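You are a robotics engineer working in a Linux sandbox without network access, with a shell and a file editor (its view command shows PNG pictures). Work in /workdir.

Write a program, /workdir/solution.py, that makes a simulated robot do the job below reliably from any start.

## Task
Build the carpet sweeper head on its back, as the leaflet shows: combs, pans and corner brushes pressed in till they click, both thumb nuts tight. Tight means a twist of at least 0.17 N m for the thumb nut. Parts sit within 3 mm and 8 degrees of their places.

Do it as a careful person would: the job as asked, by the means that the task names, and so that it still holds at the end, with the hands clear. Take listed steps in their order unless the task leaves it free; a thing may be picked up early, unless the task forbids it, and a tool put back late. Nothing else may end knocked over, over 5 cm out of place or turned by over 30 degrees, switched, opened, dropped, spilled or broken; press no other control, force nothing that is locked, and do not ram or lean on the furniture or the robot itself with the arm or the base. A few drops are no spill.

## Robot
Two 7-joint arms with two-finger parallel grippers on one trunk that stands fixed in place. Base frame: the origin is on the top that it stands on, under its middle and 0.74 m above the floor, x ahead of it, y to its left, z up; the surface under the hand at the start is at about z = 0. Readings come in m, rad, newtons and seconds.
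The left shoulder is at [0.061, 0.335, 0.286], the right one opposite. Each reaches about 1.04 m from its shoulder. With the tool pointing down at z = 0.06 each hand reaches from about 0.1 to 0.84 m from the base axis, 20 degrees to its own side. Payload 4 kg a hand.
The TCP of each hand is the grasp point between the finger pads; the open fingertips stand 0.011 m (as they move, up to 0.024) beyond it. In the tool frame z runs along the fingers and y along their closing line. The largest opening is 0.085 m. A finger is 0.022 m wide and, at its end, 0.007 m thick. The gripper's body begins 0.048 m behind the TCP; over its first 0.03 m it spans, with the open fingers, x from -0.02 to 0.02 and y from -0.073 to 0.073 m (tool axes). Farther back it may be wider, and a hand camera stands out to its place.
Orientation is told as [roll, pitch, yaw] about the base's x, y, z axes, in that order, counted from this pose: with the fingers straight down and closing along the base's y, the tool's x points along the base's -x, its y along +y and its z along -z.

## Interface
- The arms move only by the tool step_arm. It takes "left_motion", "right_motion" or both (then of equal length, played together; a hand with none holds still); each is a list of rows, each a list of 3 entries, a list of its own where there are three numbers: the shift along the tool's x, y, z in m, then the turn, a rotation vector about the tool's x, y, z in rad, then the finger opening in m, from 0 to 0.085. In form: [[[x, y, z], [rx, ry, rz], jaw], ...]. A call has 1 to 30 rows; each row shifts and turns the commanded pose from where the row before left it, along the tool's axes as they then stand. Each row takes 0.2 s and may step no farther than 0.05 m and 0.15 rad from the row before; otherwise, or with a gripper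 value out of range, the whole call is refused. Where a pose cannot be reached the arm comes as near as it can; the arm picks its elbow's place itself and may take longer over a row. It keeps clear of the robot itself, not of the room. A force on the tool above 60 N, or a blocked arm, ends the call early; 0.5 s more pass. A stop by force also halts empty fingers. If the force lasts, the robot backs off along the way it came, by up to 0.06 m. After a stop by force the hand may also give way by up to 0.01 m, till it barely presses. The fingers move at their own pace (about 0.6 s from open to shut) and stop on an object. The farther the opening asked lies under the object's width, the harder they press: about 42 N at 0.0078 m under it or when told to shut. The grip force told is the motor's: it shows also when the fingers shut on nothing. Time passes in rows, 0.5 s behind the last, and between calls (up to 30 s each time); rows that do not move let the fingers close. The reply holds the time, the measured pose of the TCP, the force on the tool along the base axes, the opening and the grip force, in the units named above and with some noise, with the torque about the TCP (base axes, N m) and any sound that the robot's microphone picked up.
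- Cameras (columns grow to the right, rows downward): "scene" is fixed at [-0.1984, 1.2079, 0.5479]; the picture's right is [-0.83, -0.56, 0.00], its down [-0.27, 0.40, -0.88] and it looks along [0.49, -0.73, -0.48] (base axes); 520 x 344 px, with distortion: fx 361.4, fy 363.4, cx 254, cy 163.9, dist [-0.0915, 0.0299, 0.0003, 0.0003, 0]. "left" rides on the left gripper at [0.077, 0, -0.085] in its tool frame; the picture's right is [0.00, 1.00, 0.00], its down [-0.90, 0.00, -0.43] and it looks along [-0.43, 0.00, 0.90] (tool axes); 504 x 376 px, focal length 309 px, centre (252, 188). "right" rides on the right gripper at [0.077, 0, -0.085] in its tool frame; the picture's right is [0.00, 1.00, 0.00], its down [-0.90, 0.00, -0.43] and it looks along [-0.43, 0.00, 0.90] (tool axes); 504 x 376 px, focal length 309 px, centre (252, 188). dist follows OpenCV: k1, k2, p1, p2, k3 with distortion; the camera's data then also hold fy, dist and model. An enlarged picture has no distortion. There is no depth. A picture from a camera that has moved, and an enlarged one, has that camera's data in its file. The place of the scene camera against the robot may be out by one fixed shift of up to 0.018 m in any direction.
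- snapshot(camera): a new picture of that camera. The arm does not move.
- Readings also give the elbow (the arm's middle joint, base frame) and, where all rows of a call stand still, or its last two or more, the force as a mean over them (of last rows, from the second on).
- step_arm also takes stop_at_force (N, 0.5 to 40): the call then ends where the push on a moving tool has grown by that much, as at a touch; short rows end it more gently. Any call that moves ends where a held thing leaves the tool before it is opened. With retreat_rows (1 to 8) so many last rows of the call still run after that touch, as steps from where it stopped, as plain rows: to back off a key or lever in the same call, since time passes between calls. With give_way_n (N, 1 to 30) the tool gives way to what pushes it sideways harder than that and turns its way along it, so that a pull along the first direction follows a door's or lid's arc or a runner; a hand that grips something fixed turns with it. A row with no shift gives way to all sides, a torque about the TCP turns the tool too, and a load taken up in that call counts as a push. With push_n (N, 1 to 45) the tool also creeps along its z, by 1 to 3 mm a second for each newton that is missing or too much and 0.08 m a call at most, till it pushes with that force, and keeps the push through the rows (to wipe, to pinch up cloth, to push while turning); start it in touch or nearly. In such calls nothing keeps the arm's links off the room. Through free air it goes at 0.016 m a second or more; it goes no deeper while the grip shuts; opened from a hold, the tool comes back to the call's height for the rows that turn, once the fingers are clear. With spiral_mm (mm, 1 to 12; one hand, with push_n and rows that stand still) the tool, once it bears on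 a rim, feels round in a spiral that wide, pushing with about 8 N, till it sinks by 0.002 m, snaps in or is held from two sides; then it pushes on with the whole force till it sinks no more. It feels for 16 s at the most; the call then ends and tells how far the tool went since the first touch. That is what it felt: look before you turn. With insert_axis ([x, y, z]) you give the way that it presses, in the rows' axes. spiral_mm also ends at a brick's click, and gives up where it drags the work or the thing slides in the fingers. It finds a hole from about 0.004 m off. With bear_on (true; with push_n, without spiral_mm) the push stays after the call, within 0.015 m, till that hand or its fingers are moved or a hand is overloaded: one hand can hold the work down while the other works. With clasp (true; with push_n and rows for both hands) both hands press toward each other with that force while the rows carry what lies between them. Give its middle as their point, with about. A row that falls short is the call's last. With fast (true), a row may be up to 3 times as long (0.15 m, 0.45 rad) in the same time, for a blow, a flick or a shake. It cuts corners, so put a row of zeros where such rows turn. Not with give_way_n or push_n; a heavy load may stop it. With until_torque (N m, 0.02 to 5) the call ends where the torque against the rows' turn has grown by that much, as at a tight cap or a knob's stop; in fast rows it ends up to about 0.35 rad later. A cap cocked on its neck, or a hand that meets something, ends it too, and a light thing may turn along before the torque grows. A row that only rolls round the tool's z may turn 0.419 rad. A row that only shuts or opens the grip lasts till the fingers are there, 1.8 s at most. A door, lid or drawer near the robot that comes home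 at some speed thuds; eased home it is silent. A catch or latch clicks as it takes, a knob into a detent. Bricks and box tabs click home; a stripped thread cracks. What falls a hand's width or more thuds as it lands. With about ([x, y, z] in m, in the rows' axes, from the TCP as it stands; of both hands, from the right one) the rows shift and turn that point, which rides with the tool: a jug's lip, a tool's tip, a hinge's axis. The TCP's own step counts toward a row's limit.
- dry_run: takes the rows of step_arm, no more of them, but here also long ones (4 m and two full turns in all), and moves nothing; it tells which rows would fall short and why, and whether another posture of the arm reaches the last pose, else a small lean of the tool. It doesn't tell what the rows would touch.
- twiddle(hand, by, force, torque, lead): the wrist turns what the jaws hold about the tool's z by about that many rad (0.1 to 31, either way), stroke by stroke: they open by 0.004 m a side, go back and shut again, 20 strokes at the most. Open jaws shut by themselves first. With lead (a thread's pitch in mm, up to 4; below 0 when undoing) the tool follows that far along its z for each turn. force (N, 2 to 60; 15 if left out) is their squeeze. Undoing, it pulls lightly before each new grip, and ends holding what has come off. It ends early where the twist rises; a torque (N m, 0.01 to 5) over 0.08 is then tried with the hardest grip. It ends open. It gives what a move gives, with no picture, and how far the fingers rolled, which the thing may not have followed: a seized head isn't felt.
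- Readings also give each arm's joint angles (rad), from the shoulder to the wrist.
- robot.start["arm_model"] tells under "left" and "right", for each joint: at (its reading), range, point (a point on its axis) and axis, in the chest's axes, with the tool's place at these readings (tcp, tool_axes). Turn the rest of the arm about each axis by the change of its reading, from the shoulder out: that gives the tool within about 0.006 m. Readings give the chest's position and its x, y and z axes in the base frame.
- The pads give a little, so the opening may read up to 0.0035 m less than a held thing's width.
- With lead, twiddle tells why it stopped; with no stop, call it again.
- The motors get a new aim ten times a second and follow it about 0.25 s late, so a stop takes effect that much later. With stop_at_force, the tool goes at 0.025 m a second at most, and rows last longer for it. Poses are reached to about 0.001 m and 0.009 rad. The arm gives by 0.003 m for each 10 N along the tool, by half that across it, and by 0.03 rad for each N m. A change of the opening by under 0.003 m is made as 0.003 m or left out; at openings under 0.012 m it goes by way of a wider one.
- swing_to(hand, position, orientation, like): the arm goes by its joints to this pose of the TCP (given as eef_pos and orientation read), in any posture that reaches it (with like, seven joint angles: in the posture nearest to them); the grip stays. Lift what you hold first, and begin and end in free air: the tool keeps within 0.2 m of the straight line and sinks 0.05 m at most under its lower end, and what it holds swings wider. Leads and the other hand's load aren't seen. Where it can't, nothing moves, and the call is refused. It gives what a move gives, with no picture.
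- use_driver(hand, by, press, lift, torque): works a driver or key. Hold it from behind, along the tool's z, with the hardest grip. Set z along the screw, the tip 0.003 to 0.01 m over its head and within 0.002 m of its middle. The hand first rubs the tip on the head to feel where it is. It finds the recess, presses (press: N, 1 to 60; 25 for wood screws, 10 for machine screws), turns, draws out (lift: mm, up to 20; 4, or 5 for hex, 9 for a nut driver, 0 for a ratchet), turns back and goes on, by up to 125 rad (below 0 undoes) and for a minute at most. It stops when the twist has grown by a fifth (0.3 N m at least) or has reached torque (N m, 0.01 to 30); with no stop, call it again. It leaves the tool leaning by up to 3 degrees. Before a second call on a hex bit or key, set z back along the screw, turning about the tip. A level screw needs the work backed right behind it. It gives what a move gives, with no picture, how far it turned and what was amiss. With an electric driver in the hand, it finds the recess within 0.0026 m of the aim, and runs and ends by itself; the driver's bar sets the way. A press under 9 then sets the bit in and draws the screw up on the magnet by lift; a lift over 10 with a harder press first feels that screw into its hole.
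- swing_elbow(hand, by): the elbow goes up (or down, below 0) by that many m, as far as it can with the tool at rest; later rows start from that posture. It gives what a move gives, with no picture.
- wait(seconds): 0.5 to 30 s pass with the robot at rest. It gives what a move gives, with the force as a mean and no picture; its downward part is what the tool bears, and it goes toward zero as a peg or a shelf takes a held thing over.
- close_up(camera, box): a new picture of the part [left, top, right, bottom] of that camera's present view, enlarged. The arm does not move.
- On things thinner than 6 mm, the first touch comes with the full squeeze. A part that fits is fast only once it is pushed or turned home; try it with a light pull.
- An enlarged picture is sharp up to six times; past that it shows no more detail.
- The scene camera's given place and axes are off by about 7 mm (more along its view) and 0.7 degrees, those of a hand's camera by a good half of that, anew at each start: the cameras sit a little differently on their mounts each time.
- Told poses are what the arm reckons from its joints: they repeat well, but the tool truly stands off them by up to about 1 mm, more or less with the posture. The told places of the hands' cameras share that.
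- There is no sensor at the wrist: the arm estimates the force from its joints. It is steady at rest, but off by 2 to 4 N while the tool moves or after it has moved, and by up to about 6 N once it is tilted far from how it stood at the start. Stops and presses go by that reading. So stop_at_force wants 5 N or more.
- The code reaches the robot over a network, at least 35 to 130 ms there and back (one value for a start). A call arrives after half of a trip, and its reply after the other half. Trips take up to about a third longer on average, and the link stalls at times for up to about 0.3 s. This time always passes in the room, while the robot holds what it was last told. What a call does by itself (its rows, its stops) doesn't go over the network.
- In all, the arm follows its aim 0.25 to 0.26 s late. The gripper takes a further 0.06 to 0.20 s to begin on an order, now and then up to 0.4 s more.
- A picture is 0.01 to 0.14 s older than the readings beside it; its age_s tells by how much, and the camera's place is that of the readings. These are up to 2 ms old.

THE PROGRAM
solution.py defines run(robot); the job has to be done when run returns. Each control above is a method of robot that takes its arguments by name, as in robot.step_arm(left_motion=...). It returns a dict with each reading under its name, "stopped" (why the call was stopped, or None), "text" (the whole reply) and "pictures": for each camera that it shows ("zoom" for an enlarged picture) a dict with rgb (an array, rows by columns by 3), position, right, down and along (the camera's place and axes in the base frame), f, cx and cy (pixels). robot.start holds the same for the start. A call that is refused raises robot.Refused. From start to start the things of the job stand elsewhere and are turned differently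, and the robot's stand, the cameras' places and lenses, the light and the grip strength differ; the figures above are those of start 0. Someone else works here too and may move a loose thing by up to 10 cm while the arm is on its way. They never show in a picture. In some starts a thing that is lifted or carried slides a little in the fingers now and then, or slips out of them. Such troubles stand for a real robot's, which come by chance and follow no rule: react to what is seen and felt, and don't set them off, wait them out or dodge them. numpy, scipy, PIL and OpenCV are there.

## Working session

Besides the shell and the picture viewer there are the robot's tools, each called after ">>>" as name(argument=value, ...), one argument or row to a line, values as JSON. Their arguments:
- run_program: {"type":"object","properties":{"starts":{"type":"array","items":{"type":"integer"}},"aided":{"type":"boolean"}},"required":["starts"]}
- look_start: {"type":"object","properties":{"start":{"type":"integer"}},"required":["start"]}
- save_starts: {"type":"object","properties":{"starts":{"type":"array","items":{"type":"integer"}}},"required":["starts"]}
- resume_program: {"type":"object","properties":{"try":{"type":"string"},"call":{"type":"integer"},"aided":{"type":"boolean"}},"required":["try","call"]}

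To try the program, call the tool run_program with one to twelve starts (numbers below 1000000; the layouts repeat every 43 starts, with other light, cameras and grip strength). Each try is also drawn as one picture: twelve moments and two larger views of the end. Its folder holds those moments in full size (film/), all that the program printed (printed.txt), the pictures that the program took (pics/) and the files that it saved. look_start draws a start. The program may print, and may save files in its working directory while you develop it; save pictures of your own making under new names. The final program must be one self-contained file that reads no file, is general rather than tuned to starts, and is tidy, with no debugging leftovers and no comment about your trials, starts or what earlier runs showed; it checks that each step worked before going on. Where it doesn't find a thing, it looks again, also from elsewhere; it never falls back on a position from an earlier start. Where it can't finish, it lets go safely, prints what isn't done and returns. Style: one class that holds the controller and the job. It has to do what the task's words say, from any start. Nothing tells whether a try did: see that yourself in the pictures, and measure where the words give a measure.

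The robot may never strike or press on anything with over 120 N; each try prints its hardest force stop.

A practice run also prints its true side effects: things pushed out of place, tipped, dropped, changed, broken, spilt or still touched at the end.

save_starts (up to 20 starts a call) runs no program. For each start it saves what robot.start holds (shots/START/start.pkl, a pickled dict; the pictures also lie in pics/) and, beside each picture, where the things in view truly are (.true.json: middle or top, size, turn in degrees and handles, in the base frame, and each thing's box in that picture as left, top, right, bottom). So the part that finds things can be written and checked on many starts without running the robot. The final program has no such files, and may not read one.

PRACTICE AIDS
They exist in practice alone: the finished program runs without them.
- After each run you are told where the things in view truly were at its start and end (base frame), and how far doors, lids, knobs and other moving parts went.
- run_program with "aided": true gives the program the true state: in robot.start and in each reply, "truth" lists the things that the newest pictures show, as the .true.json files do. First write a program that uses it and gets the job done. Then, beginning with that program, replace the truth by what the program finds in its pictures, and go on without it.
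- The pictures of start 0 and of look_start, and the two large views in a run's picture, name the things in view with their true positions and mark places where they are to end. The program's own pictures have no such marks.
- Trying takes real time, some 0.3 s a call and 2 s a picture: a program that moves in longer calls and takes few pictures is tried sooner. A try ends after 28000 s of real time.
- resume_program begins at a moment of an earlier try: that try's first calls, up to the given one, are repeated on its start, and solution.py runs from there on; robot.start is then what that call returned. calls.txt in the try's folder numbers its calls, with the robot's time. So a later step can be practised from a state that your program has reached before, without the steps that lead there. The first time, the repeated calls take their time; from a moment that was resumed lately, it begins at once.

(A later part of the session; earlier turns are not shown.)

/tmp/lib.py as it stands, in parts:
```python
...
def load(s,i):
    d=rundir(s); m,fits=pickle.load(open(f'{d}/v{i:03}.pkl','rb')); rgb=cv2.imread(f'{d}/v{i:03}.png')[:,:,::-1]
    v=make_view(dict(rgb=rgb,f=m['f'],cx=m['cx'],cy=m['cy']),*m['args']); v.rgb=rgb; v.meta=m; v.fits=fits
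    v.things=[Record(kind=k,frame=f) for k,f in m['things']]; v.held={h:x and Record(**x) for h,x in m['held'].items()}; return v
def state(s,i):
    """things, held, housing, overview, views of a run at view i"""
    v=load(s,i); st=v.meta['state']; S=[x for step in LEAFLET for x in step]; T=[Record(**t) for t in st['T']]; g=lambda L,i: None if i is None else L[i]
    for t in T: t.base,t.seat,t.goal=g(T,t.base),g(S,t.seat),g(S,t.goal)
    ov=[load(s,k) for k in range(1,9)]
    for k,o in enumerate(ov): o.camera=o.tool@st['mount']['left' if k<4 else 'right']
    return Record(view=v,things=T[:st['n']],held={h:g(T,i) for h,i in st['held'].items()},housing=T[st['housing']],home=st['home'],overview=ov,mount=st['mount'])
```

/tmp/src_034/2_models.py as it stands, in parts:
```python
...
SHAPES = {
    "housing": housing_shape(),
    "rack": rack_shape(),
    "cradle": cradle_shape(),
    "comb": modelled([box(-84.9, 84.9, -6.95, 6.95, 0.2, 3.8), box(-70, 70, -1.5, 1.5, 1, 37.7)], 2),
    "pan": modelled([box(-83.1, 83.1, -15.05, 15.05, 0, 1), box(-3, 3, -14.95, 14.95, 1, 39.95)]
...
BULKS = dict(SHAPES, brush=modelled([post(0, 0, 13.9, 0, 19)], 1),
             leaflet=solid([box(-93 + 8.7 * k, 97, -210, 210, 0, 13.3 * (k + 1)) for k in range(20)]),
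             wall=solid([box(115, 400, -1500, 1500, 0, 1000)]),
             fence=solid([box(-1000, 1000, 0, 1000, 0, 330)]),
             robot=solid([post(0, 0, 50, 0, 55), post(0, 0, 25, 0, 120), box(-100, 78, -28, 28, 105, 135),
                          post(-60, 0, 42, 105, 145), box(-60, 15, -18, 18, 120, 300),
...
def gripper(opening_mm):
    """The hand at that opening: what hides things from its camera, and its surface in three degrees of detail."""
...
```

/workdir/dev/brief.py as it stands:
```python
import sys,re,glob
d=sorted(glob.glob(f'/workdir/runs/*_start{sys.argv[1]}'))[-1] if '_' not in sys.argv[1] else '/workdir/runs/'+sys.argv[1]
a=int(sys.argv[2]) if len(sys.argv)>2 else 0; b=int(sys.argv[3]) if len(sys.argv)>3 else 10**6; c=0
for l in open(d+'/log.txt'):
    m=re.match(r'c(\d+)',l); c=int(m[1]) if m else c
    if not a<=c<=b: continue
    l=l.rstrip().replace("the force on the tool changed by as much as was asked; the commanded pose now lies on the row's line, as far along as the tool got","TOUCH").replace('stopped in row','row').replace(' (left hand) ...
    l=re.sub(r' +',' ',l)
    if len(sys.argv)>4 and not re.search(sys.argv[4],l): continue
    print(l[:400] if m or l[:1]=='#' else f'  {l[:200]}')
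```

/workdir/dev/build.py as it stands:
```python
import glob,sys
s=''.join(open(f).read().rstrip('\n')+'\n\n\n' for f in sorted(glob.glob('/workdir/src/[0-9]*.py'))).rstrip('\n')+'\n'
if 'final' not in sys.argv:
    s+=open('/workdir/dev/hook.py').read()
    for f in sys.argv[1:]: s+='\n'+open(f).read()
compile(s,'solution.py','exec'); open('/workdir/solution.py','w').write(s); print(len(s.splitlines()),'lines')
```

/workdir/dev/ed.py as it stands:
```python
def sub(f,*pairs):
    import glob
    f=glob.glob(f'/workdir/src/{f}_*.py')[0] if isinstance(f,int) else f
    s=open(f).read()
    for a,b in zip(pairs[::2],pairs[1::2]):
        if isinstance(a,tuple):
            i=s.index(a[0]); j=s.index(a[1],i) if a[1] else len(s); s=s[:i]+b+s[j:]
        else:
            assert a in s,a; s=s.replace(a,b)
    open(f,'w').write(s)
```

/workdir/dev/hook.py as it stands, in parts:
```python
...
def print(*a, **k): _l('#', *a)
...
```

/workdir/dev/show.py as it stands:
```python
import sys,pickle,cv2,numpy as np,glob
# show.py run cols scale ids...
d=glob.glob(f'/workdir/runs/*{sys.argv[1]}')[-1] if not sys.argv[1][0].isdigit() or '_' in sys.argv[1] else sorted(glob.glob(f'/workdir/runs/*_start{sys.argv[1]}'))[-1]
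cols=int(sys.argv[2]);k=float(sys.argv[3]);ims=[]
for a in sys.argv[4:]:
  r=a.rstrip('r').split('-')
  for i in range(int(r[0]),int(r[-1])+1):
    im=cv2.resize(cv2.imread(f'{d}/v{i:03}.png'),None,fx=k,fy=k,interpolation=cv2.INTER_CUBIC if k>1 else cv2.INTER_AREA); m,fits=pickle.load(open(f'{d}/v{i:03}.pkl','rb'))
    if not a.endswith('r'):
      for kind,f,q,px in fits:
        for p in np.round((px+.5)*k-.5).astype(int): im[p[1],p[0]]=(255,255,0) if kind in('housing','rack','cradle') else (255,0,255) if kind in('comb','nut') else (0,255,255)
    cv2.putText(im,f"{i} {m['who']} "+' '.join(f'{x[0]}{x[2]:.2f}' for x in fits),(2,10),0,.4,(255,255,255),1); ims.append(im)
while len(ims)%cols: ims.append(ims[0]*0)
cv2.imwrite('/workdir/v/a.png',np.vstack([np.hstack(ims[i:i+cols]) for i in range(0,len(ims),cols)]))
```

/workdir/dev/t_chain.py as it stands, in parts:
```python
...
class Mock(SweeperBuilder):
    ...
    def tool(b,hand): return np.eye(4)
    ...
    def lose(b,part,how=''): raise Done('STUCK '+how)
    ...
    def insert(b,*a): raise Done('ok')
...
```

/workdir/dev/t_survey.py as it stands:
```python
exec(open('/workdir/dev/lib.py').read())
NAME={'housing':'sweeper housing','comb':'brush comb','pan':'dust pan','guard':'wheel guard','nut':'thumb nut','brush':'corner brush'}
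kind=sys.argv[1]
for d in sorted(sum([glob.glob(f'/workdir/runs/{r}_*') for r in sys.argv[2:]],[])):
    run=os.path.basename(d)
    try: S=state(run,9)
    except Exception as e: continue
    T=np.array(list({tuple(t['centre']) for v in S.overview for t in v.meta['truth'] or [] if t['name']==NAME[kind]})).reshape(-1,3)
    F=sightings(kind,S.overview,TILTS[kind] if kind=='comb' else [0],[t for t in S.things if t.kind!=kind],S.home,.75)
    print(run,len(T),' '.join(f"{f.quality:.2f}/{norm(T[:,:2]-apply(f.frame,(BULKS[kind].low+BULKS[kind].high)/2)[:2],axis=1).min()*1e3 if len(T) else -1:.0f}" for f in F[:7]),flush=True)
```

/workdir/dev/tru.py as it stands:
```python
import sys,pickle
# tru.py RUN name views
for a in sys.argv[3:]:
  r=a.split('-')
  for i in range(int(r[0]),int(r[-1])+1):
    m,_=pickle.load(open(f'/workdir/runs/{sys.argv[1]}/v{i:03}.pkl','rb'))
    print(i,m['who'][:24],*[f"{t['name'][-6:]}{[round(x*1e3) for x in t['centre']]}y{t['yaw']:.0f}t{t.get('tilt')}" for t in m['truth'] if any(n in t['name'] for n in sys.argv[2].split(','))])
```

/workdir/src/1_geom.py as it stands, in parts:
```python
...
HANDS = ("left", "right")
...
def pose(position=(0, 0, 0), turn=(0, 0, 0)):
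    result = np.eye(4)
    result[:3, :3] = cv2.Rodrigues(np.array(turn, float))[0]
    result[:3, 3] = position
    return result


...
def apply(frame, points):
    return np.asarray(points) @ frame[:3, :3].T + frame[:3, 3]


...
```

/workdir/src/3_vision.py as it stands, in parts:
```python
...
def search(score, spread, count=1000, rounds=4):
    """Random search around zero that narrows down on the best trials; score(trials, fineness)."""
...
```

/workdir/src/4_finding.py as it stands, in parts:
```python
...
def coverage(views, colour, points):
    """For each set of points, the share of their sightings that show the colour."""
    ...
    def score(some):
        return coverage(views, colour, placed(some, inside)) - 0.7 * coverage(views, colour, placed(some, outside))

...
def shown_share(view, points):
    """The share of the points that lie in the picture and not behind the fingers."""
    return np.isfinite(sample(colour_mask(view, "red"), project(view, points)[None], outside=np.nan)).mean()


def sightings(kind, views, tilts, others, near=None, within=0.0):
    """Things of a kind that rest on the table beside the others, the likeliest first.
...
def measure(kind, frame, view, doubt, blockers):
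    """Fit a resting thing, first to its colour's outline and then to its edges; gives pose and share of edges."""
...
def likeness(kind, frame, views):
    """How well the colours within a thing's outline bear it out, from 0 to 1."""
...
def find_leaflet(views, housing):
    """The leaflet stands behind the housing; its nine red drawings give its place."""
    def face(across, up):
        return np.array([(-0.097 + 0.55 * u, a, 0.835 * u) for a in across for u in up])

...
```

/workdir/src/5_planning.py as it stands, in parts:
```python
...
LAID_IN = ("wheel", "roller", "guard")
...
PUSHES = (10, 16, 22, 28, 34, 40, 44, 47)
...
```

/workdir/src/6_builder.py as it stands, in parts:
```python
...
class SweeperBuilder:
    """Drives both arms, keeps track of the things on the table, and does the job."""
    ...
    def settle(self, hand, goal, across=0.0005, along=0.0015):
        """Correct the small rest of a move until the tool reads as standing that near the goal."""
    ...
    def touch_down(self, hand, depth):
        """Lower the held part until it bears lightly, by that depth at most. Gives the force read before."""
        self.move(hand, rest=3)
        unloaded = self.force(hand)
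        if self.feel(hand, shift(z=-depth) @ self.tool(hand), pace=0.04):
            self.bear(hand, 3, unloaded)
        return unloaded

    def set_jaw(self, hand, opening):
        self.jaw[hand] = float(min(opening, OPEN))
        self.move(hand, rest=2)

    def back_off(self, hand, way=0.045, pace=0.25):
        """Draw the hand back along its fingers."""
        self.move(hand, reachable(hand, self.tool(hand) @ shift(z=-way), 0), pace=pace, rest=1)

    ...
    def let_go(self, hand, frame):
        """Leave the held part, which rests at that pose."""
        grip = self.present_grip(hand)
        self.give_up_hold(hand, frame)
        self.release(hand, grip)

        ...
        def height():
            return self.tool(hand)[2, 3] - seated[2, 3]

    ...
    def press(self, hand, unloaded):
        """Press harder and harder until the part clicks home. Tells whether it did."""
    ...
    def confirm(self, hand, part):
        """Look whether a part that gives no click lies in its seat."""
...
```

```bash
cd /workdir; python3 - <<'E'
import sys,re; sys.path.insert(0,'dev')
from ed import sub
sub(4,'''def best_places(views, colour, inside, outside, trials, spread, turns=(0,)):
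    """Near the best trial, turned each way, the place where only the inside points show the colour."""''',
'''def best_places(views, colour, inside, outside, trials, spread, offsets):
    """Near the best trial, with each of the offsets, the place where only the inside points show the colour."""''',
'trials[score(trials).argmax()] + np.outer(turns, (0, 0, 1))','trials[score(trials).argmax()] + offsets',
'''(0.15 * shape.radius,) * 2 + (0.12,), turns):''','''(0.15 * shape.radius,) * 2 + (0.12,), np.outer(turns, (0, 0, 1))):''',
'''    drawings = face([y + d for y in (-0.135, 0, 0.135) for d''','''    columns = (-0.135, 0, 0.135)
    drawings = face([y + d for y in columns for d''',
'''    return next(best_places(views, "inked", drawings, margins, trials, (0.02, 0.02, 0.08)))[0]''',
'''    fits = best_places(views, "inked", drawings, margins, trials, (0.02, 0.02, 0.08), np.outer(columns, (0, 1, 0)))
    return max(fits, key=lambda fit: fit[1])[0]''')
E
cat > /tmp/p.py <<'E'
import sys; sys.path.insert(0,'/workdir/dev')
exec(open('/workdir/dev/lib.py').read())
st=state('035_start31',9); print(find_leaflet(st.overview,st.home)[:2,3])
st=state('034_start31',9); views=st.overview
for k in (4,5,6):
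  v=views[k]; fr=pose((.398,-.401,0))
  print(k,shown_share(v,apply(fr,SHAPES['brush'].filling)))
  f,q=measure('brush',fr,v,2.5,[]); print(f[:3,3]*1e3,q,likeness('brush',f,views[4:7]),likeness('brush',f,[v]),[round(coverage([v],c,apply(f,SHAPES['brush'].filling)[None])[0],2) for c in ('tufted','green','dark')])
_fb=fit_blob
def fit_blob(kind,views,tilt,spots,random):
    r=list(_fb(kind,views,tilt,spots,random))
    if norm(spots.mean(0)[:2]-(.398,-.401))<.03: print('blob',len(spots),[(x.frame[:3,3]*1e3,x.quality) for x in r])
    return r
sightings('brush',views,[0],[t for t in st.things if t.kind!='brush'],st.home,.75)
E
OMP_NUM_THREADS=1 python3 /tmp/p.py; OMP_NUM_THREADS=1 python3 dev/t_survey.py brush 034 035 | cut -c1-100
```

```text
[ 0.59 -0.17]
4 0.0
[ 398. -401.    0.] nan 0.60966796875 0.0 [np.float64(0.0), np.float64(0.0), np.float64(0.0)]
5 1.0
[ 399.04 -402.05    0.25] 0.4444565401050005 0.644775390625 0.644775390625 [np.float64(1.0), np.float64(0.01), np.float64(0.02)]
6 0.0
[ 398. -401.    0.] nan 0.60966796875 0.0 [np.float64(0.0), np.float64(0.0), np.float64(0.0)]
blob 336 [(array([ 398.84, -402.11,    0.24]), np.float64(0.27008022941336773))]
034_start31 2 0.72/1 0.59/143 0.55/2
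034_start32 1 0.87/1 0.84/255 0.80/288 0.76/526
034_start33 1 0.87/117 0.86/280 0.81/2
034_start34 2 0.85/52 0.80/4 0.79/250 0.75/5
034_start35 1 0.81/324 0.80/191 0.78/2 0.76/163
034_start36 2 0.97/2 0.96/2 0.95/65 0.71/270
034_start37 2 0.79/4 0.75/72 0.72/61 0.56/4
034_start39 3 0.81/5 0.78/188 0.77/4 0.62/3
034_start44 1 0.78/2 0.76/380 0.76/242 0.54/174
034_start51 3 0.89/2 0.89/2 0.85/223 0.82/2
034_start56 2 0.74/1 0.58/305 0.55/215 0.46/1
034_start81 2 0.78/2 0.73/70 0.71/2 0.51/182
035_start1 2 0.83/1 0.83/1 0.76/277 0.62/175
035_start11 2 0.97/1 0.86/134 0.81/4 0.76/188
035_start13 2 0.92/304 0.87/2 0.78/1 0.75/212
035_start2 1 0.97/150 0.85/74 0.75/1 0.68/488
035_start3 1 0.82/276 0.79/335 0.77/286 0.76/0
035_start31 2 0.82/1 0.64/144 0.53/73
035_start36 2 0.93/2 0.88/2 0.85/65 0.69/270
035_start37 2 0.83/3 0.77/72 0.71/4 0.70/60
035_start39 3 0.82/4 0.80/5 0.78/190 0.69/3
035_start6 2 0.98/2 0.89/168 0.68/341 0.66/1
035_start8 1 0.78/225 0.74/101 0.73/166 0.72/2
035_start9 3 0.82/2 0.80/3 0.77/132 0.71/3
```

```bash
cd /workdir; python3 dev/brief.py 035_start11 610 660 '#|view|touch_down|bear|fit' | grep -v housing | cut -c1-150 | head -40; python3 dev/show.py 035_start11 4 .75 104-111
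```

```text
c610 t1354 r lower/press/bear n4 [317. 291.7 68.1] F [-4.79, -2.86, 41.68] o28.1 g56
c611 t1356 r lower/press/bear n4 [317. 291.6 68.2] F [0.07, 7.89, 21.1] o28.1 g56
# lower brush False [ 0.3 0.8 -2.1]
c614 view 106 insert/take_aim/_lk
   fit ? q0.84 [-0.1 0.2 -2.6] [-0. -1.6 0.1]
c616 view 107 insert/take_aim/_lk
   fit ? q0.85 [0. 0. 0.] [-0. 0.4 0.1]
c621 t1366 r _lw/lower/touch_down n3 [316.1 282.3 81.2] F [-0.89, 1.51, 0.58] o28.1 g56
c622 t1368 r lower/touch_down/feel n10 [316.2 283.1 69.3] F [-0.3, 0.3, 3.6] o28.1 g56 row 10: TOUCH
c623 t1369 r lower/touch_down/bear n4 [316.1 282.9 69.3] F [-0.44, 0.33, 3.13] o28.1 g56
c624 t1371 r lower/press/bear n4 [316.2 282.9 69.3] F [-1.4, 0.12, 6.77] o28.1 g56
c625 t1372 r lower/press/bear n4 [316.2 283.2 69.2] F [-1.23, -0.95, 11.88] o28.1 g56
c626 t1374 r lower/press/bear n4 [316.1 283.2 69.2] F [-2.22, -1.87, 17.12] o28.1 g56
c627 t1375 r lower/press/bear n4 [316.1 283.3 69.1] F [-3.47, -5.03, 24.08] o28.1 g56
c628 t1376 r lower/press/bear n4 [316. 283.3 69.1] F [-3.0, -4.84, 28.24] o28.1 g56
c629 t1378 r lower/press/bear n4 [316. 283.3 68.9] F [-2.5, -5.66, 34.04] o28.1 g56
c630 t1379 r lower/press/bear n4 [316.4 283.4 68.7] F [-3.35, -6.13, 39.2] o28.1 g56
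c631 t1380 r lower/press/bear n4 [316.4 283.4 68.5] F [-3.07, -5.27, 42.54] o27.6 g55
c632 t1382 r lower/press/bear n4 [316. 282.8 68.3] F [2.06, 5.2, 20.65] o27.6 g56
# lower brush False [-0.1 0.2 0.7]
c635 view 108 insert/take_aim/_lk
   fit ? q0.53 [-0.1 -0.1 -0.5] [-0. -1.2 0. ]
   fit ? q0.53 [-0.3 -0.1 0.2] [-0. -2. 0.1]
c637 view 109 insert/take_aim/_lk
   fit ? q0.50 [0. 0. 0.2] [-0. 0.4 0. ]
   fit ? q0.49 [-1.3 -0.2 0. ] [0. 6.5 0. ]
# Trouble: the brush has slid too far in the fingers.
c641 view 110 insert/take_aim/_lk
   fit ? q0.52 [-0.1 0.1 -0.1] [-0. -0.5 0. ]
   fit ? q0.56 [-3.4 -0.3 1.4] [ 0. 9.1 -0. ]
c643 view 111 insert/take_aim/_lk
   fit ? q0.52 [ 0. -0. 0.1] [-0. 0.7 0. ]
   fit ? q0.49 [-2.5 -0.3 1.3] [ 0. 8.7 -0. ]
c646 t1398 r _lw/lower/touch_down n3 [313.7 273.7 81.7] F [-0.18, 1.86, 0.75] o27.6 g55
c647 t1401 r lower/touch_down/feel n10 [313.6 274.2 68.8] F [0.0, 2.1, 1.5] o27.6 g56 row 10: TOUCH
c648 t1402 r lower/touch_down/bear n4 [313.8 274.4 68.8] F [1.26, 0.76, 4.2] o27.6 g56
c649 t1404 r lower/press/bear n4 [314. 274.6 68.7] F [0.9, -0.21, 7.3] o27.6 g56
c650 t1405 r lower/press/bear n4 [314. 274.6 68.6] F [0.56, 0.0, 11.51] o27.6 g55
c651 t1406 r lower/press/bear n4 [314.1 274.6 68.5] F [-0.68, -3.28, 18.6] o27.6 g56
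c652 t1408 r lower/press/bear n4 [314.1 274.6 68.5] F [-1.9, -4.43, 24.05] o27.6 g56
```

View /workdir/v/a.png

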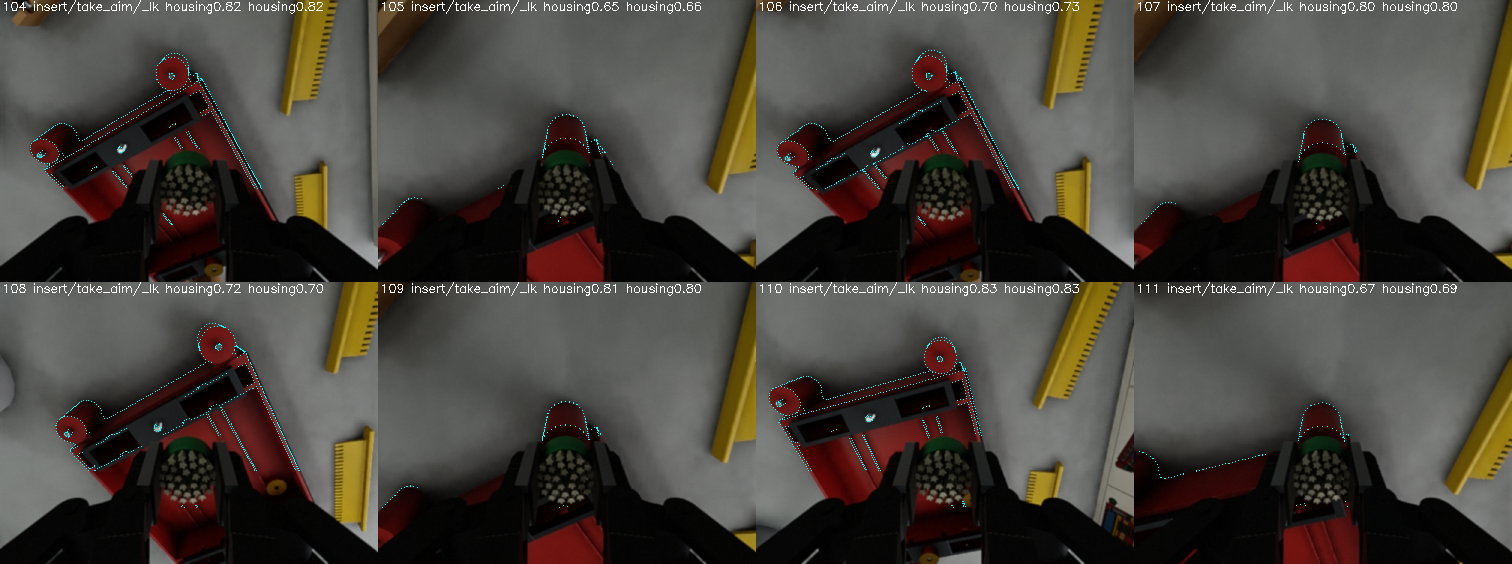

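```bash
cd /workdir; python3 dev/brief.py 035_start11 598 611 'bear|feel' | cut -c1-130; python3 dev/brief.py 035_start11 652 665 'bear|#' | cut -c1-130; grep -h "snap" runs/035_start11/log.txt | cut -c1-130; echo; for d in runs/034_*; do echo $d $(grep -h "heard: snap" $d/log.txt | sed -E 's/.*F \[[^,]*, *[^,]*, *([-0-9]*)[.0-9]*\].*/\1/'); done; python3 dev/tru.py 035_start11 brush,ousing 104 105 107 111 112
```

```text
c601 t1342 r lower/touch_down/feel n10 [317. 291.2 71.7] F [-0.5, 1.2, 2.7] o28.1 g55 row 10: TOUCH
c602 t1343 r lower/touch_down/bear n4 [317. 290.8 71.6] F [-1.24, 2.11, 2.45] o28.1 g56
c603 t1344 r lower/press/bear n4 [317.1 291.1 71.5] F [-2.04, 0.46, 6.96] o28.1 g56
c604 t1346 r lower/press/bear n4 [317.1 291.2 71.5] F [-3.19, -0.84, 12.17] o28.1 g56
c605 t1347 r lower/press/bear n4 [317.1 291.2 71.4] F [-3.13, -2.57, 17.43] o28.1 g56
c606 t1348 r lower/press/bear n4 [317.1 291.3 71.4] F [-4.9, -3.48, 24.27] o28.1 g56
c607 t1350 r lower/press/bear n4 [317.1 291.3 71.3] F [-4.51, -3.32, 30.28] o28.1 g56
c608 t1351 r lower/press/bear n4 [317.1 291.2 71.2] F [-4.5, -3.09, 34.84] o28.1 g56
c609 t1353 r lower/press/bear n4 [317.2 291.6 69.9] F [-4.0, -3.86, 36.57] o28.1 g56
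c610 t1354 r lower/press/bear n4 [317. 291.7 68.1] F [-4.79, -2.86, 41.68] o28.1 g56
c611 t1356 r lower/press/bear n4 [317. 291.6 68.2] F [0.07, 7.89, 21.1] o28.1 g56
c652 t1408 r lower/press/bear n4 [314.1 274.6 68.5] F [-1.9, -4.43, 24.05] o27.6 g56
c653 t1409 r lower/press/bear n4 [314.1 274.6 68.5] F [-2.9, -5.26, 29.0] o27.6 g55
c654 t1410 r lower/press/bear n4 [314. 274.5 68.4] F [-3.59, -6.12, 34.97] o27.6 g55
c655 t1412 r lower/press/bear n4 [314. 274.5 68.4] F [-4.08, -6.14, 39.18] o27.6 g56
c656 t1413 r lower/press/bear n4 [314. 274.5 68.3] F [-3.91, -7.49, 44.54] o27.6 g55
c657 t1414 r lower/press/bear n4 [314. 273.7 68.4] F [1.45, 6.16, 21.01] o27.6 g56
# lower brush False [ 0.7 -0.3 1. ]
c479 t1065 l lower/press/bear n4 [209.9  -5.7  71.6] F [-3.45, 2.33, 24.25] o27.6 g56 heard: snap
c720 t1513 r lower/press/bear n4 [347.7  -7.4  71.6] F [-3.3, -2.25, 38.35] o28.1 g56 heard: snap
c862 t1800 l lower/press/bear n4 [307.6 252.2  71.7] F [-0.03, 2.09, 27.78] o26.9 g55 heard: snap

runs/034_start31 25 11 19 26 36 17 27 27
runs/034_start32 24 11 27 20 30 20 30 27
runs/034_start33 13 24 33 19 23 31 29 29
runs/034_start34 12 -2 30 33 28 20 25 32
runs/034_start35 23 21 24 12 28 25 17 34
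runs/034_start36 16 30 19 20 29 26 36
runs/034_start37 20 20 29 21
runs/034_start39 23 20 28 21 34 38 25 21
runs/034_start44 28 17 37 28 32 34 32 33
runs/034_start51 21 11 33 23 28 30 19 27
runs/034_start56 26 19 14 22 29 21 35 20
runs/034_start81 22 21 27 19 24 30 25 21
104 insert/take_aim/_lk ousing[262, 144, 30]y-80t0 roller[189, 467, 28]y-70t11 roller[257, 492, 28]y-70t11 h comb[460, 277, 5]y72t99 h comb[429, 37, 5]y-95t99  brush[208, -3, 54]y125t0
105 insert/take_aim/_lk
107 insert/take_aim/_lk
111 insert/take_aim/_lk
112 insert/take_aim/_lk ousing[254, 118, 30]y-81t0 roller[189, 467, 28]y-70t11 roller[257, 492, 28]y-70t11 h comb[460, 277, 5]y72t99 h comb[429, 37, 5]y-95t99  brush[196, -28, 54]y124t0
```

```bash
cd /workdir; python3 dev/brief.py 035_start11 657 725 'bear|#|shut|touch_down' | cut -c1-130;  python3 dev/brief.py 035_start11 850 866 'bear|#|shut|touch_down' | cut -c1-130; python3 - <<'E'
import sys; sys.path.insert(0,'/workdir/dev')
from lib import *
for i in (105,107,111,113,115,117,119):
    v=load('035_start11',i); h=[h for h in HANDS if v.held[h]]
    if h: print(i,v.meta['who'],h,(v.tool[:3,2]).round(2),(v.tool@v.held[h[0]].tool_part)[:3,2].round(3), (v.held[h[0]].tool_part[:3,3]*1e3).round(1))
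E
```

```text
c657 t1414 r lower/press/bear n4 [314. 273.7 68.4] F [1.45, 6.16, 21.01] o27.6 g56
# lower brush False [ 0.7 -0.3 1. ]
c667 t1424 r _lw/lower/touch_down n3 [310.3 264.6 81.2] F [-0.13, 0.07, 2.38] o27.6 g55
c668 t1427 r lower/touch_down/feel n10 [310.8 265.1 68.6] F [-1.1, -1.4, 9.5] o27.6 g56
c669 t1428 r lower/press/bear n4 [310.8 265.1 68.6] F [-1.31, -2.14, 10.86] o27.6 g56
c670 t1430 r lower/press/bear n4 [310.8 265.3 68.5] F [-2.03, -2.01, 14.37] o27.6 g56
c671 t1431 r lower/press/bear n4 [310.8 265.3 68.5] F [-1.98, -3.67, 19.71] o27.6 g56
c672 t1433 r lower/press/bear n4 [310.8 265.3 68.4] F [-2.94, -6.35, 25.64] o27.6 g55
c673 t1434 r lower/press/bear n4 [310.7 265.2 68.4] F [-3.08, -6.79, 31.11] o27.6 g56
c674 t1435 r lower/press/bear n4 [310.6 265.2 68.3] F [-4.11, -7.47, 38.06] o27.6 g56
c675 t1437 r lower/press/bear n4 [310.4 265.2 68.3] F [-4.05, -5.81, 41.53] o27.6 g56
c676 t1438 r lower/press/bear n4 [310.4 265.2 68.2] F [-4.69, -7.81, 45.98] o27.6 g56
c677 t1440 r lower/press/bear n4 [310.5 264.7 68.2] F [0.48, 5.19, 22.21] o27.6 g55
# lower brush False [0.2 0.4 0.9]
# Trouble: the brush has slid too far in the fingers.
c687 t1456 r _deliver/set_down/touch_down n3 [88.4 91.2 34.8] F [-0.95, 2.25, 2.11] o27.6 g56
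c688 t1459 r set_down/touch_down/feel n8 [88.1 91.3 24.2] F [-0.8, 1.0, 3.5] o27.6 g56 row 8: TOUCH
c689 t1460 r set_down/touch_down/bear n4 [88.5 90.9 24.1] F [-1.09, 1.77, 5.37] o27.6 g55
c702 t1487 r grip/shut/set_jaw n2 [91.8 91.7 28.7] F [0.88, 0.78, -0.56] o28.1 g56
c712 t1501 r _lw/lower/touch_down n3 [347.8 -6.7 86.8] F [-1.59, 2.05, 3.58] o28.1 g56
c713 t1504 r lower/touch_down/feel n10 [347.8 -7.2 74.2] F [-1.3, 0.4, 3.0] o28.1 g56 row 10: TOUCH
c714 t1505 r lower/touch_down/bear n4 [348. -7.1 74.2] F [-1.37, 0.19, 4.6] o28.1 g56
c715 t1506 r lower/press/bear n4 [348.1 -7.1 74.1] F [-2.87, -1.6, 13.02] o28.1 g56
c716 t1508 r lower/press/bear n4 [348.1 -7.2 74.1] F [-2.66, -0.51, 16.53] o28.1 g56
c717 t1509 r lower/press/bear n4 [348.1 -7.2 74. ] F [-4.24, -2.27, 25.04] o28.1 g56
c718 t1510 r lower/press/bear n4 [348. -7.1 73.9] F [-3.77, -2.88, 30.44] o28.1 g56
c719 t1512 r lower/press/bear n4 [348. -7.2 73.8] F [-5.06, -2.71, 34.6] o28.1 g56
c720 t1513 r lower/press/bear n4 [347.7 -7.4 71.6] F [-3.3, -2.25, 38.35] o28.1 g56 heard: snap
c721 t1515 r lower/press/bear n4 [347.9 -7.4 70.1] F [-3.89, -2.34, 42.36] o27.6 g56
c722 t1516 r lower/press/bear n4 [347.4 -8. 69.9] F [3.33, 4.48, 10.03] o27.6 g56
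# lower brush True [ 0. -1. -3.3]
c856 t1790 l _lw/lower/touch_down n3 [307.6 252.5 85.4] F [0.82, -0.59, 0.7] o26.9 g56
c857 t1793 l lower/touch_down/feel n10 [307.8 252.7 73.1] F [0.2, -1.6, 0.8] o26.9 g56 row 10: TOUCH
c858 t1794 l lower/touch_down/bear n4 [307.9 252.6 73.1] F [0.06, -1.47, 3.37] o26.9 g56
c859 t1796 l lower/press/bear n4 [307.8 252.2 73. ] F [0.47, -0.3, 12.32] o26.9 g56
c860 t1797 l lower/press/bear n4 [308. 252.1 72.7] F [-1.75, -0.45, 18.84] o26.9 g56
c861 t1798 l lower/press/bear n4 [307.9 252. 72.7] F [-0.27, 0.77, 21.72] o26.9 g56
c862 t1800 l lower/press/bear n4 [307.6 252.2 71.7] F [-0.03, 2.09, 27.78] o26.9 g55 heard: snap
c863 t1801 l lower/press/bear n4 [307.8 252.1 71.1] F [0.34, 0.87, 35.85] o26.9 g56
c864 t1803 l lower/press/bear n4 [306.3 252.9 72.5] F [0.57, -0.93, -3.99] o26.9 g56
# lower brush True [-1.5 0.6 0.4]
# Trouble: the brush is out of reach.
105 insert/take_aim/_lk ['right'] [ 0.    0.01 -1.  ] [0. 0. 1.] [-0.6 -0.  26.4]
107 insert/take_aim/_lk ['right'] [ 0.01  0.02 -1.  ] [-0.  0.  1.] [-1.2  0.1 23.6]
111 insert/take_aim/_lk ['right'] [ 0.01  0.04 -1.  ] [-0.01 -0.    1.  ] [-1.6  0.2 23.1]
113 insert/take_aim/_lk ['right'] [ 0.    0.03 -1.  ] [-0. -0.  1.] [-1.4  0.2 23. ]
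115 insert/take_aim/_lk ['right'] [-0.    0.02 -1.  ] [0.   0.01 1.  ] [-1.4  0.2 22.8]
119 insert/take_aim/_lk ['right'] [ 0.24 -0.17 -0.95] [-0.  0.  1.] [ 4.2  0.1 28.7]
```

```bash
cd /workdir; cat > /tmp/p.py <<'E'
import re,glob
for d in sorted(glob.glob('/workdir/runs/03*')):
    out=[];seq=[]
    for l in open(d+'/log.txt'):
        m=re.search(r'press/bear n4 \[\s*\S+\s+\S+\s+(\S+)\s*\] F \[.*, (\S+)\] o\S+ g(\d+)',l)
        if m: seq.append((float(m[1]),float(m[2]),int(m[3]),'snap' in l))
        m=re.match(r'# lower (\w+) (\w+)',l)
        if m and seq:
            k=[i for i,s in enumerate(seq) if s[3]]
            if m[1]=='brush':
                if k and k[0]+2<len(seq): i=k[0]; out.append(f"{seq[i][1]:.0f}>{seq[i+1][1]:.0f}:{seq[i+1][0]-seq[i][0]:.1f}")
                elif not k: out.append('NO')
            g=seq[0][2]; seq=[]
    print(d[14:],g,*out)
E
python3 /tmp/p.py
```

```text
Traceback (most recent call last):
  File "/tmp/p.py", line 14, in <module>
    print(d[14:],g,*out)
                 ^
NameError: name 'g' is not defined
```

```bash
cd /workdir; sed -i 's/m=re.search(r.press.*/m=re.search(r"press.bear n\\d+ +\\[ *\\S+ +\\S+ +([-0-9.]+) *\\] F \\[.*, *(\\S+)\\] o\\S+ g(\\d+)",l)/' /tmp/p.py; python3 /tmp/p.py
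```

```text
Traceback (most recent call last):
  File "/tmp/p.py", line 14, in <module>
    print(d[14:],g,*out)
                 ^
NameError: name 'g' is not defined
```

```bash
cd /workdir; grep -m3 "press/bear" runs/034_start31/log.txt | cat -A | cut -c1-200; grep -m2 "# lower" runs/034_start31/log.txt; grep -n "m=re.search" /tmp/p.py
```

```text
c56 t122 l lower/press/bear n4 [ 279.1 -164.8   43. ] F [-1.45, 0.74, 8.84] o3.2 g43 $
c57 t124 l lower/press/bear n4 [ 279.1 -164.9   43. ] F [-2.42, 0.75, 12.3] o3.2 g43 $
c58 t125 l lower/press/bear n4 [ 279.  -165.1   42.9] F [-2.07, 1.9, 18.98] o3.2 g43 $
5:        m=re.search(r"press.bear n\d+ +\[ *\S+ +\S+ +([-0-9.]+) *\] F \[.*, *(\S+)\] o\S+ g(\d+)",l)
```

```bash
cd /workdir; cat > /tmp/p.py <<'E'
import re,glob
for d in sorted(glob.glob('/workdir/runs/03*')):
    out=[];seq=[];g=0
    for l in open(d+'/log.txt'):
        m=re.search(r"press.bear n\d+ +\[ *\S+ +\S+ +([-0-9.]+) *\] F \[.*, *(\S+)\] o(\S+) g(\d+)",l)
        if m: seq.append((float(m[1]),float(m[2]),int(m[4]),'snap' in l,float(m[3])))
        elif seq:
            k=[i for i,s in enumerate(seq) if s[3]]; g=seq[0][2]; tag='b' if 25<seq[0][4]<30 else 'c' if seq[0][4]<5 else 'p'
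            if k and k[0]+2<len(seq): i=k[0]; out.append(f"{tag}{seq[i][1]:.0f}>{seq[i+1][1]:.0f}:{seq[i+1][0]-seq[i][0]:.1f}")
            elif not k: out.append(tag+'NO')
            seq=[]
    print(d[14:],g,*out)
E
python3 /tmp/p.py
```

```text
034_start31 48 c25>31:0.0 c11>19:0.0 p20>28:0.0 p27>33:-0.1 b36>39:-1.4 b17>27:-0.1 b28>33:0.0 b28>37:-1.2
034_start32 45 c25>35:-0.1 c12>17:-0.1 p28>33:0.0 p21>26:0.0 b30>36:-2.4 b20>29:-0.2 b30>35:-2.6 b27>30:-2.2
034_start33 48 c14>24:0.0 c25>31:-0.1 p34>38:0.0 p20>31:-0.1 b24>31:0.0 b31>37:-1.6 b30>37:-0.1 b30>35:-0.1
034_start34 43 c13>23:0.0 cNO p31>39:0.0 p34>39:0.0 b28>33:-0.1 b20>26:0.0 b25>33:-1.0 b32>39:-0.9
034_start35 42 c23>29:0.0 c21>26:0.0 p25>35:0.0 p13>25:0.0 b29>34:-1.2 b25>31:-1.6 b17>28:-0.1 b34>37:-2.3
034_start36 59 c17>23:0.0 c30>35:0.0 p20>31:0.0 p20>34:0.0 b29>37:-0.3 b27>30:-0.1 b37>43:-0.1
034_start37 46 c21>27:0.0 c21>26:0.0 p29>38:0.0 p21>27:0.0
034_start39 49 c23>30:0.0 c20>26:0.0 p29>39:0.0 p21>30:0.0 b34>36:-2.0 b39>42:-0.5 b26>31:-0.1 b22>31:-0.1
034_start44 43 c28>36:0.0 c18>26:0.0 p38>45:-0.1 p29>39:-0.1 b32>32:-1.9 b35>37:-0.9 b33>41:-0.1 b34>36:-1.8
034_start51 54 c21>30:0.0 c12>18:0.0 p34>38:0.0 p23>31:-0.1 b28>36:-0.3 b31>34:-1.9 b20>28:0.0 b27>36:-0.2
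034_start56 46 c27>35:0.0 c20>27:0.0 p15>22:0.0 p22>27:-0.1 b30>35:-2.6 b22>29:0.0 b36>41:-0.1 b21>27:0.0
034_start81 51 c22>28:0.0 c21>30:0.0 p27>35:-0.1 p20>29:0.0 b25>29:-0.2 b31>33:-2.1 b26>31:-1.3 b22>30:-0.4
035_start1 47 b31>36:-1.3 b34>35:-2.8 b32>41:0.0 b34>38:-0.4
035_start11 56 b24>31:0.0 bNO bNO bNO bNO b38>42:-1.5 b28>36:-0.6
035_start13 56 b18>25:-0.1 b31>36:-0.4 b33>37:-1.1 b33>37:-1.7
035_start2 43 b22>30:-0.2 b27>33:-0.4 b14>22:-0.1
035_start3 45 b30>35:-0.1 b25>29:0.0 b25>36:-0.2 b39>43:-1.3
035_start31 48 b19>27:-0.1 b36>40:-0.1
035_start36 59 b30>38:0.0 b38>39:-2.4 b30>36:-0.1
035_start37 48 b25>31:-0.1 b29>33:-2.1 b20>25:-0.1
035_start39 49 b37>41:-0.6 b30>36:-0.1 b25>34:-0.1 b39>44:-0.1
035_start6 53 b26>31:0.0 b31>38:-0.8 b25>35:-0.1
035_start8 44 b32>36:-1.7 b33>42:-0.1 b38>36:-3.4
035_start9 46 b33>33:-1.9 b20>26:0.0 b17>24:0.0 b18>24:-0.1
```

```bash
cd /workdir; python3 - <<'E'
import sys,re; sys.path.insert(0,'dev')
from ed import sub
sub(6,'''        part.base, part.seat = self.housing, part.goal
        self.let_go(hand, self.housing.frame @ part.seat.place)
        if part.kind in LAID_IN:
            self.confirm(hand, part)
''','''        part.base, part.seat, spot = self.housing, part.goal, (self.tool(hand) @ part.tool_part)[:2, 3]
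        self.let_go(hand, self.housing.frame @ part.seat.place)
        if part.kind in LAID_IN:
            self.confirm(hand, part)
        elif not self.clicked():
            self.press_on_top(hand, part, spot)
''',
'''        return (height() < 0.0065 and self.press(hand, unloaded)) or self.clicked()
''','''        return (height() < 0.0065 and (self.press(hand, unloaded) or kind == "brush")) or self.clicked()
''',
'''    def stroke(self, hand, angle, pace):''','''    def press_on_top(self, hand, part, spot):
        """Press a part that slid in the fingers before it clicked, with the shut fingertips on its top."""
        self.set_jaw(hand, 0)
        tips = apply(self.tool(hand), gripper(0).fingers)
        lowest = tips[tips[:, 2] < tips[:, 2].min() + 0.003].mean(0)
        over = pose((*spot, part.frame[2, 3] + BULKS[part.kind].high[2] + 0.011) - lowest) @ self.tool(hand)
        self.settle(hand, over, 0.001, 0.003)
        clicked = self.press(hand, self.touch_down(hand, 0.015))
        self.back_off(hand)
        if not clicked:
            self.lose(part, "does not click home")

    def stroke(self, hand, angle, pace):''')
E
cat dev/x_drop.py | cut -c1-220; cat dev/x_log.py | cut -c1-200 | head -30; cat /tmp/cfg.py
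```

```text
# dev: drop parts on purpose to practise the recovery (aided run; build with x_log.py). _RATES: kind -> chance; _LIFT: share of drops in the lift
_RATES=globals().get('_RATES',{}); _LIFT=globals().get('_LIFT',.6)
_dl=SweeperBuilder.deliver
def _deliver(b,hand):
    part=b.held[hand]
    if not getattr(part,'dropped',0):
        part.dropped=1
        if b.rng.random()<_RATES.get(part.kind,.5):
            b.park(OTHER[hand]); u=b.rng.random(); tool=b.tool(hand)
            fr=best_hold(hand,part.kind,b.housing.frame@part.goal.place,b.present_grip(hand),b.placed())[1]
            path=None if fr is None or u<_LIFT else b.clear_path(hand,b.aloft(hand,shift(z=.07)@fr@inv(part.tool_part)))
            if path is None:
                top=b.aloft(hand,tool); rows=b.rows(hand,[shift(z=b.rng.random()*(top[2,3]-tool[2,3]))@tool]); k=len(rows)-1; mode='lift'
            else:
                rows=b.rows(hand,path); k=int(b.rng.uniform(0,1)*len(rows)); rows=rows[:k+2]; mode=f'way{k}/{len(path)}'
            b.jaw[hand]=min(OPEN,max(.016,part.width+.012))
            for r in rows[k:]: r[2]=b.jaw[hand]
            rows+=[[[0,0,0],[0,0,0],b.jaw[hand]]]*3; b.held[hand]=None
            for i in range(0,len(rows),30): b.call('step_arm',**{f'{hand}_motion':rows[i:i+30]})
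            b.held[hand]=part; b.give_up_hold(hand,b.tool(hand)@part.tool_part); print('INJ',part.kind,mode,np.round(part.frame[:3,3]*1e3)); b.lose(part,'was dropped')
    return _dl(b,hand)
SweeperBuilder.deliver=_deliver
def _dev(b):
    b.rng=np.random.default_rng(int(abs(b.state['left_eef_pos'][0])*1e5)+globals().get('_SEED',0))
    if not b.persist(3,b.survey): return
    for step in [s for s in LEAFLET if s[0].kind in globals().get('_STEPS',SHAPES)]:
        while b.vacant(step):
            if not b.persist(7,b.fill_a_seat,step):
                print('GIVEUP',step[0].kind)
                part=[x for x in b.held.values() if x]
                for hand in HANDS: b.persist(3,b.put_down,hand)
                part=(part or sorted(b.loose(step[0].kind),key=lambda p:(not p.lost,not p.propped,not getattr(p,'dropped',0))))[0]
                part.seat=b.vacant(step)[0]; b.persist(2,b.withdraw)
                if b.housing.lost or step[0].kind=='guard': return
    for s in LEAFLET:
        if s[0].kind not in globals().get('_STEPS',SHAPES): s.clear()
    b.survey=lambda:None; b.run()
# dev: log the searches against the truth (aided run)
_NAME={'comb':'brush comb','pan':'dust pan','guard':'wheel guard','nut':'thumb nut','brush':'corner brush','wheel':'sweeper wheel','roller':'brush roller','housing':'sweeper housing','rack':'rack','cr
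_TR=[]
_look=SweeperBuilder.look
def _lk(b,hand):
    v=_look(b,hand); _TR.append(b.robot.truth or []); return v
SweeperBuilder.look=_lk
def _mid(t): return apply(t.frame,(BULKS[t.kind].low+BULKS[t.kind].high)/2)
def _true(b,thing,since):
    known=[_mid(t) for t in b.placed(thing) if t.kind==thing.kind]
    c=[t for L in _TR[since:] for t in L if t['name']==_NAME[thing.kind] and all(norm(np.array(t['centre'])-k)>.012 for k in known)]
    return min(c,key=lambda t:norm(np.array(t['centre'])-_mid(thing)),default=None)
_ex=SweeperBuilder.examine
def _exa(b,kind,point):
    o=_ex(b,kind,point); print('   EXAM',kind,'views',_N[1]-2,np.round(point*1e3),'->',np.round(_mid(o)*1e3),f'q{o.quality:.2f}'); return o
SweeperBuilder.examine=_exa
_fa=SweeperBuilder.find_again
def _find(b,thing):
    n=len(_TR); v0=_N[1]+1; ok=False
    try: _fa(b,thing); ok=True
    finally:
        t=_true(b,thing,n)
        print('FOUND' if ok else 'NOTFOUND',thing.kind,f'v{v0}-{_N[1]}','prop' if thing.propped else thing.base.kind if thing.base else 'table','zrow',np.round(thing.frame[2,:3],2),
              t and (np.round((_mid(thing)-t['centre'])*1e3).tolist(),t['centre'][2],t.get('tilt')))
SweeperBuilder.find_again=_find
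_STEPS=('guard','nut','brush'); _RATES=dict(guard=0,nut=1,brush=1); _LIFT=0.1; _SEED=1
```

```bash
cd /workdir; cat > /tmp/cfg.py <<'E'
_STEPS=('brush',); _RATES=dict(brush=0); _LIFT=0.1; _SEED=1
_pr=SweeperBuilder.press
def _press(b,hand,unloaded):
    global PUSHES
    keep=PUSHES
    if b.held[hand]: PUSHES=(10,)
    try: return _pr(b,hand,unloaded)
    finally: PUSHES=keep
SweeperBuilder.press=_press
E
python3 dev/build.py /tmp/cfg.py dev/x_log.py dev/x_drop.py; rm -rf runs/035_start{1,3,39,2,36,37}
```

```text
2249 lines
```

>>> run_program(
  starts=[11,3,36],
  aided=true,
)

```text
start 11: the program ran to its end; ended at 345 s after 208 calls; force stops 0; side effects: none; picture: runs/036_start11/film.png
truly, at the start (base frame, m): sweeper housing middle [0.268, 0.147, 0.03], turned -83.0 degrees; brush roller middle [0.189, 0.467, 0.028], turned -70.0 degrees; wheel guard middle [0.371, -0.09, 0.004], turned -93.0 degrees; brush roller middle [0.257, 0.492, 0.028], turned -70.0 degrees; wheel guard middle [0.41, -0.143, 0.004], turned -88.0 degrees; sweeper wheel middle [0.241, -0.062, 0.03], turned -90.0 degrees; sweeper wheel middle [0.241, -0.114, 0.03], turned -90.0 degrees; sweeper wheel middle [0.241, -0.166, 0.03], turned -90.0 degrees; sweeper wheel middle [0.24, -0.218, 0.03], turned -90.0 degrees; brush comb middle [0.46, 0.277, 0.005], turned 72.0 degrees; dust pan middle [0.401, 0.469, 0.02], turned -88.0 degrees; brush comb middle [0.429, 0.037, 0.005], turned -95.0 degrees; dust pan middle [0.551, 0.517, 0.02], turned 87.0 degrees; thumb nut middle [0.528, -0.102, 0.005], turned -39.0 degrees; corner brush middle [0.324, -0.202, 0.01], turned 149.0 degrees; corner brush middle [0.421, -0.302, 0.01], turned -7.0 degrees
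truly, at the end (base frame, m): sweeper housing middle [0.267, 0.147, 0.03], turned -83.0 degrees; brush roller middle [0.189, 0.467, 0.028], turned -70.0 degrees; wheel guard middle [0.371, -0.09, 0.004], turned -93.0 degrees; brush roller middle [0.257, 0.492, 0.028], turned -70.0 degrees; wheel guard middle [0.41, -0.143, 0.004], turned -88.0 degrees; sweeper wheel middle [0.241, -0.062, 0.03], turned -90.0 degrees; sweeper wheel middle [0.241, -0.114, 0.03], turned -90.0 degrees; sweeper wheel middle [0.241, -0.166, 0.03], turned -90.0 degrees; sweeper wheel middle [0.24, -0.218, 0.03], turned -90.0 degrees; brush comb middle [0.46, 0.277, 0.005], turned 72.0 degrees; dust pan middle [0.401, 0.469, 0.02], turned -88.0 degrees; brush comb middle [0.429, 0.037, 0.005], turned -95.0 degrees; dust pan middle [0.551, 0.517, 0.02], turned 87.0 degrees; thumb nut middle [0.528, -0.102, 0.005], turned -39.0 degrees; corner brush middle [0.205, 0.003, 0.054], turned 43.0 degrees; corner brush middle [0.33, 0.291, 0.054], turned 73.0 degrees
# The sweeper head is built.
 real 381

start 3: the program ran to its end; ended at 343 s after 209 calls; force stops 0; side effects: none; picture: runs/036_start3/film.png
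truly, at the start (base frame, m): sweeper housing middle [0.274, 0.61, 0.03], turned -88.0 degrees; brush roller middle [0.192, 0.936, 0.028], turned -90.0 degrees; wheel guard middle [0.325, 0.355, 0.004], turned -86.0 degrees; brush roller middle [0.264, 0.936, 0.028], turned -90.0 degrees; wheel guard middle [0.504, 0.303, 0.004], turned 39.0 degrees; sweeper wheel middle [0.183, 0.418, 0.03], turned -89.0 degrees; sweeper wheel middle [0.184, 0.366, 0.03], turned -89.0 degrees; sweeper wheel middle [0.185, 0.314, 0.03], turned -89.0 degrees; sweeper wheel middle [0.184, 0.262, 0.03], turned -89.0 degrees; brush comb middle [0.092, 0.653, 0.005], turned -75.0 degrees; dust pan middle [0.052, 0.87, 0.02], turned -94.0 degrees; thumb nut middle [0.176, 0.056, 0.005], turned 140.0 degrees; brush comb middle [0.415, 0.495, 0.019], turned -90.0 degrees; dust pan middle [0.355, 0.888, 0.02], turned -89.0 degrees; thumb nut middle [0.465, 0.143, 0.005], turned 51.0 degrees; corner brush middle [0.319, 0.411, 0.01], turned -97.0 degrees
truly, at the end (base frame, m): sweeper housing middle [0.274, 0.609, 0.03], turned -88.0 degrees; brush roller middle [0.192, 0.936, 0.028], turned -90.0 degrees; wheel guard middle [0.325, 0.355, 0.004], turned -86.0 degrees; brush roller middle [0.264, 0.936, 0.028], turned -90.0 degrees; wheel guard middle [0.504, 0.303, 0.004], turned 39.0 degrees; sweeper wheel middle [0.183, 0.418, 0.03], turned -89.0 degrees; sweeper wheel middle [0.184, 0.366, 0.03], turned -89.0 degrees; sweeper wheel middle [0.185, 0.314, 0.03], turned -89.0 degrees; sweeper wheel middle [0.184, 0.262, 0.03], turned -89.0 degrees; brush comb middle [0.092, 0.653, 0.005], turned -75.0 degrees; dust pan middle [0.052, 0.87, 0.02], turned -94.0 degrees; thumb nut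 middle [0.176, 0.056, 0.005], turned 140.0 degrees; brush comb middle [0.415, 0.495, 0.019], turned -90.0 degrees; dust pan middle [0.355, 0.888, 0.02], turned -89.0 degrees; thumb nut middle [0.465, 0.143, 0.005], turned 51.0 degrees; corner brush middle [0.359, 0.477, 0.054], turned -17.0 degrees
# The sweeper head is built.
 real 374

start 36: the program ran to its end; ended at 927 s after 553 calls; force stops 0; side effects: none; picture: runs/036_start36/film.png
truly, at the start (base frame, m): sweeper housing middle [0.243, 0.234, 0.03], turned -89.0 degrees; brush roller middle [0.178, 0.581, 0.028], turned -112.0 degrees; wheel guard middle [0.597, -0.072, 0.004], turned 146.0 degrees; brush roller middle [0.245, 0.554, 0.028], turned -112.0 degrees; wheel guard middle [0.436, -0.047, 0.004], turned -92.0 degrees; sweeper wheel middle [0.251, 0.024, 0.03], turned -109.0 degrees; sweeper wheel middle [0.234, -0.025, 0.03], turned -109.0 degrees; sweeper wheel middle [0.218, -0.074, 0.03], turned -109.0 degrees; brush comb middle [0.435, 0.353, 0.005], turned -78.0 degrees; dust pan middle [0.377, 0.562, 0.02], turned -102.0 degrees; thumb nut middle [0.393, 0.013, 0.005], turned -100.0 degrees; brush comb middle [0.437, 0.152, 0.005], turned -113.0 degrees; dust pan middle [0.563, 0.575, 0.02], turned -131.0 degrees; thumb nut middle [0.436, -0.228, 0.005], turned 80.0 degrees; corner brush middle [0.376, -0.109, 0.01], turned -150.0 degrees; corner brush middle [0.318, -0.178, 0.01], turned -69.0 degrees
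truly, at the end (base frame, m): sweeper housing middle [0.241, 0.229, 0.03], turned -90.0 degrees; brush roller middle [0.178, 0.581, 0.028], turned -112.0 degrees; wheel guard middle [0.597, -0.072, 0.004], turned 146.0 degrees; brush roller middle [0.245, 0.554, 0.028], turned -112.0 degrees; wheel guard middle [0.436, -0.047, 0.004], turned -92.0 degrees; sweeper wheel middle [0.251, 0.024, 0.03], turned -109.0 degrees; sweeper wheel middle [0.234, -0.025, 0.03], turned -109.0 degrees; sweeper wheel middle [0.218, -0.074, 0.03], turned -109.0 degrees; brush comb middle [0.435, 0.353, 0.005], turned -78.0 degrees; dust pan middle [0.377, 0.562, 0.02], turned -102.0 degrees; thumb nut middle [0.393, 0.013, 0.005], turned -100.0 degrees; brush comb middle [0.437, 0.152, 0.005], turned -113.0 degrees; dust pan middle [0.563, 0.575, 0.02], turned -131.0 degrees; thumb nut middle [0.436, -0.228, 0.005], turned 80.0 degrees; corner brush middle [0.16, 0.363, 0.054], turned -141.0 degrees; corner brush middle [0.322, 0.094, 0.054], turned -93.0 degrees
# Trouble: the brush does not click home.
# FOUND brush v60-63 prop zrow [-0.06 -0.03  1.  ] None
# Trouble: the brush is not seen between the fingers.
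# Trouble: the brush is not in its place.
# FOUND brush v77-80 table zrow [0. 0. 1.] ([0.0, 0.0, -1.0], 0.01, 0)
# The sweeper head is built.
 real 948
```

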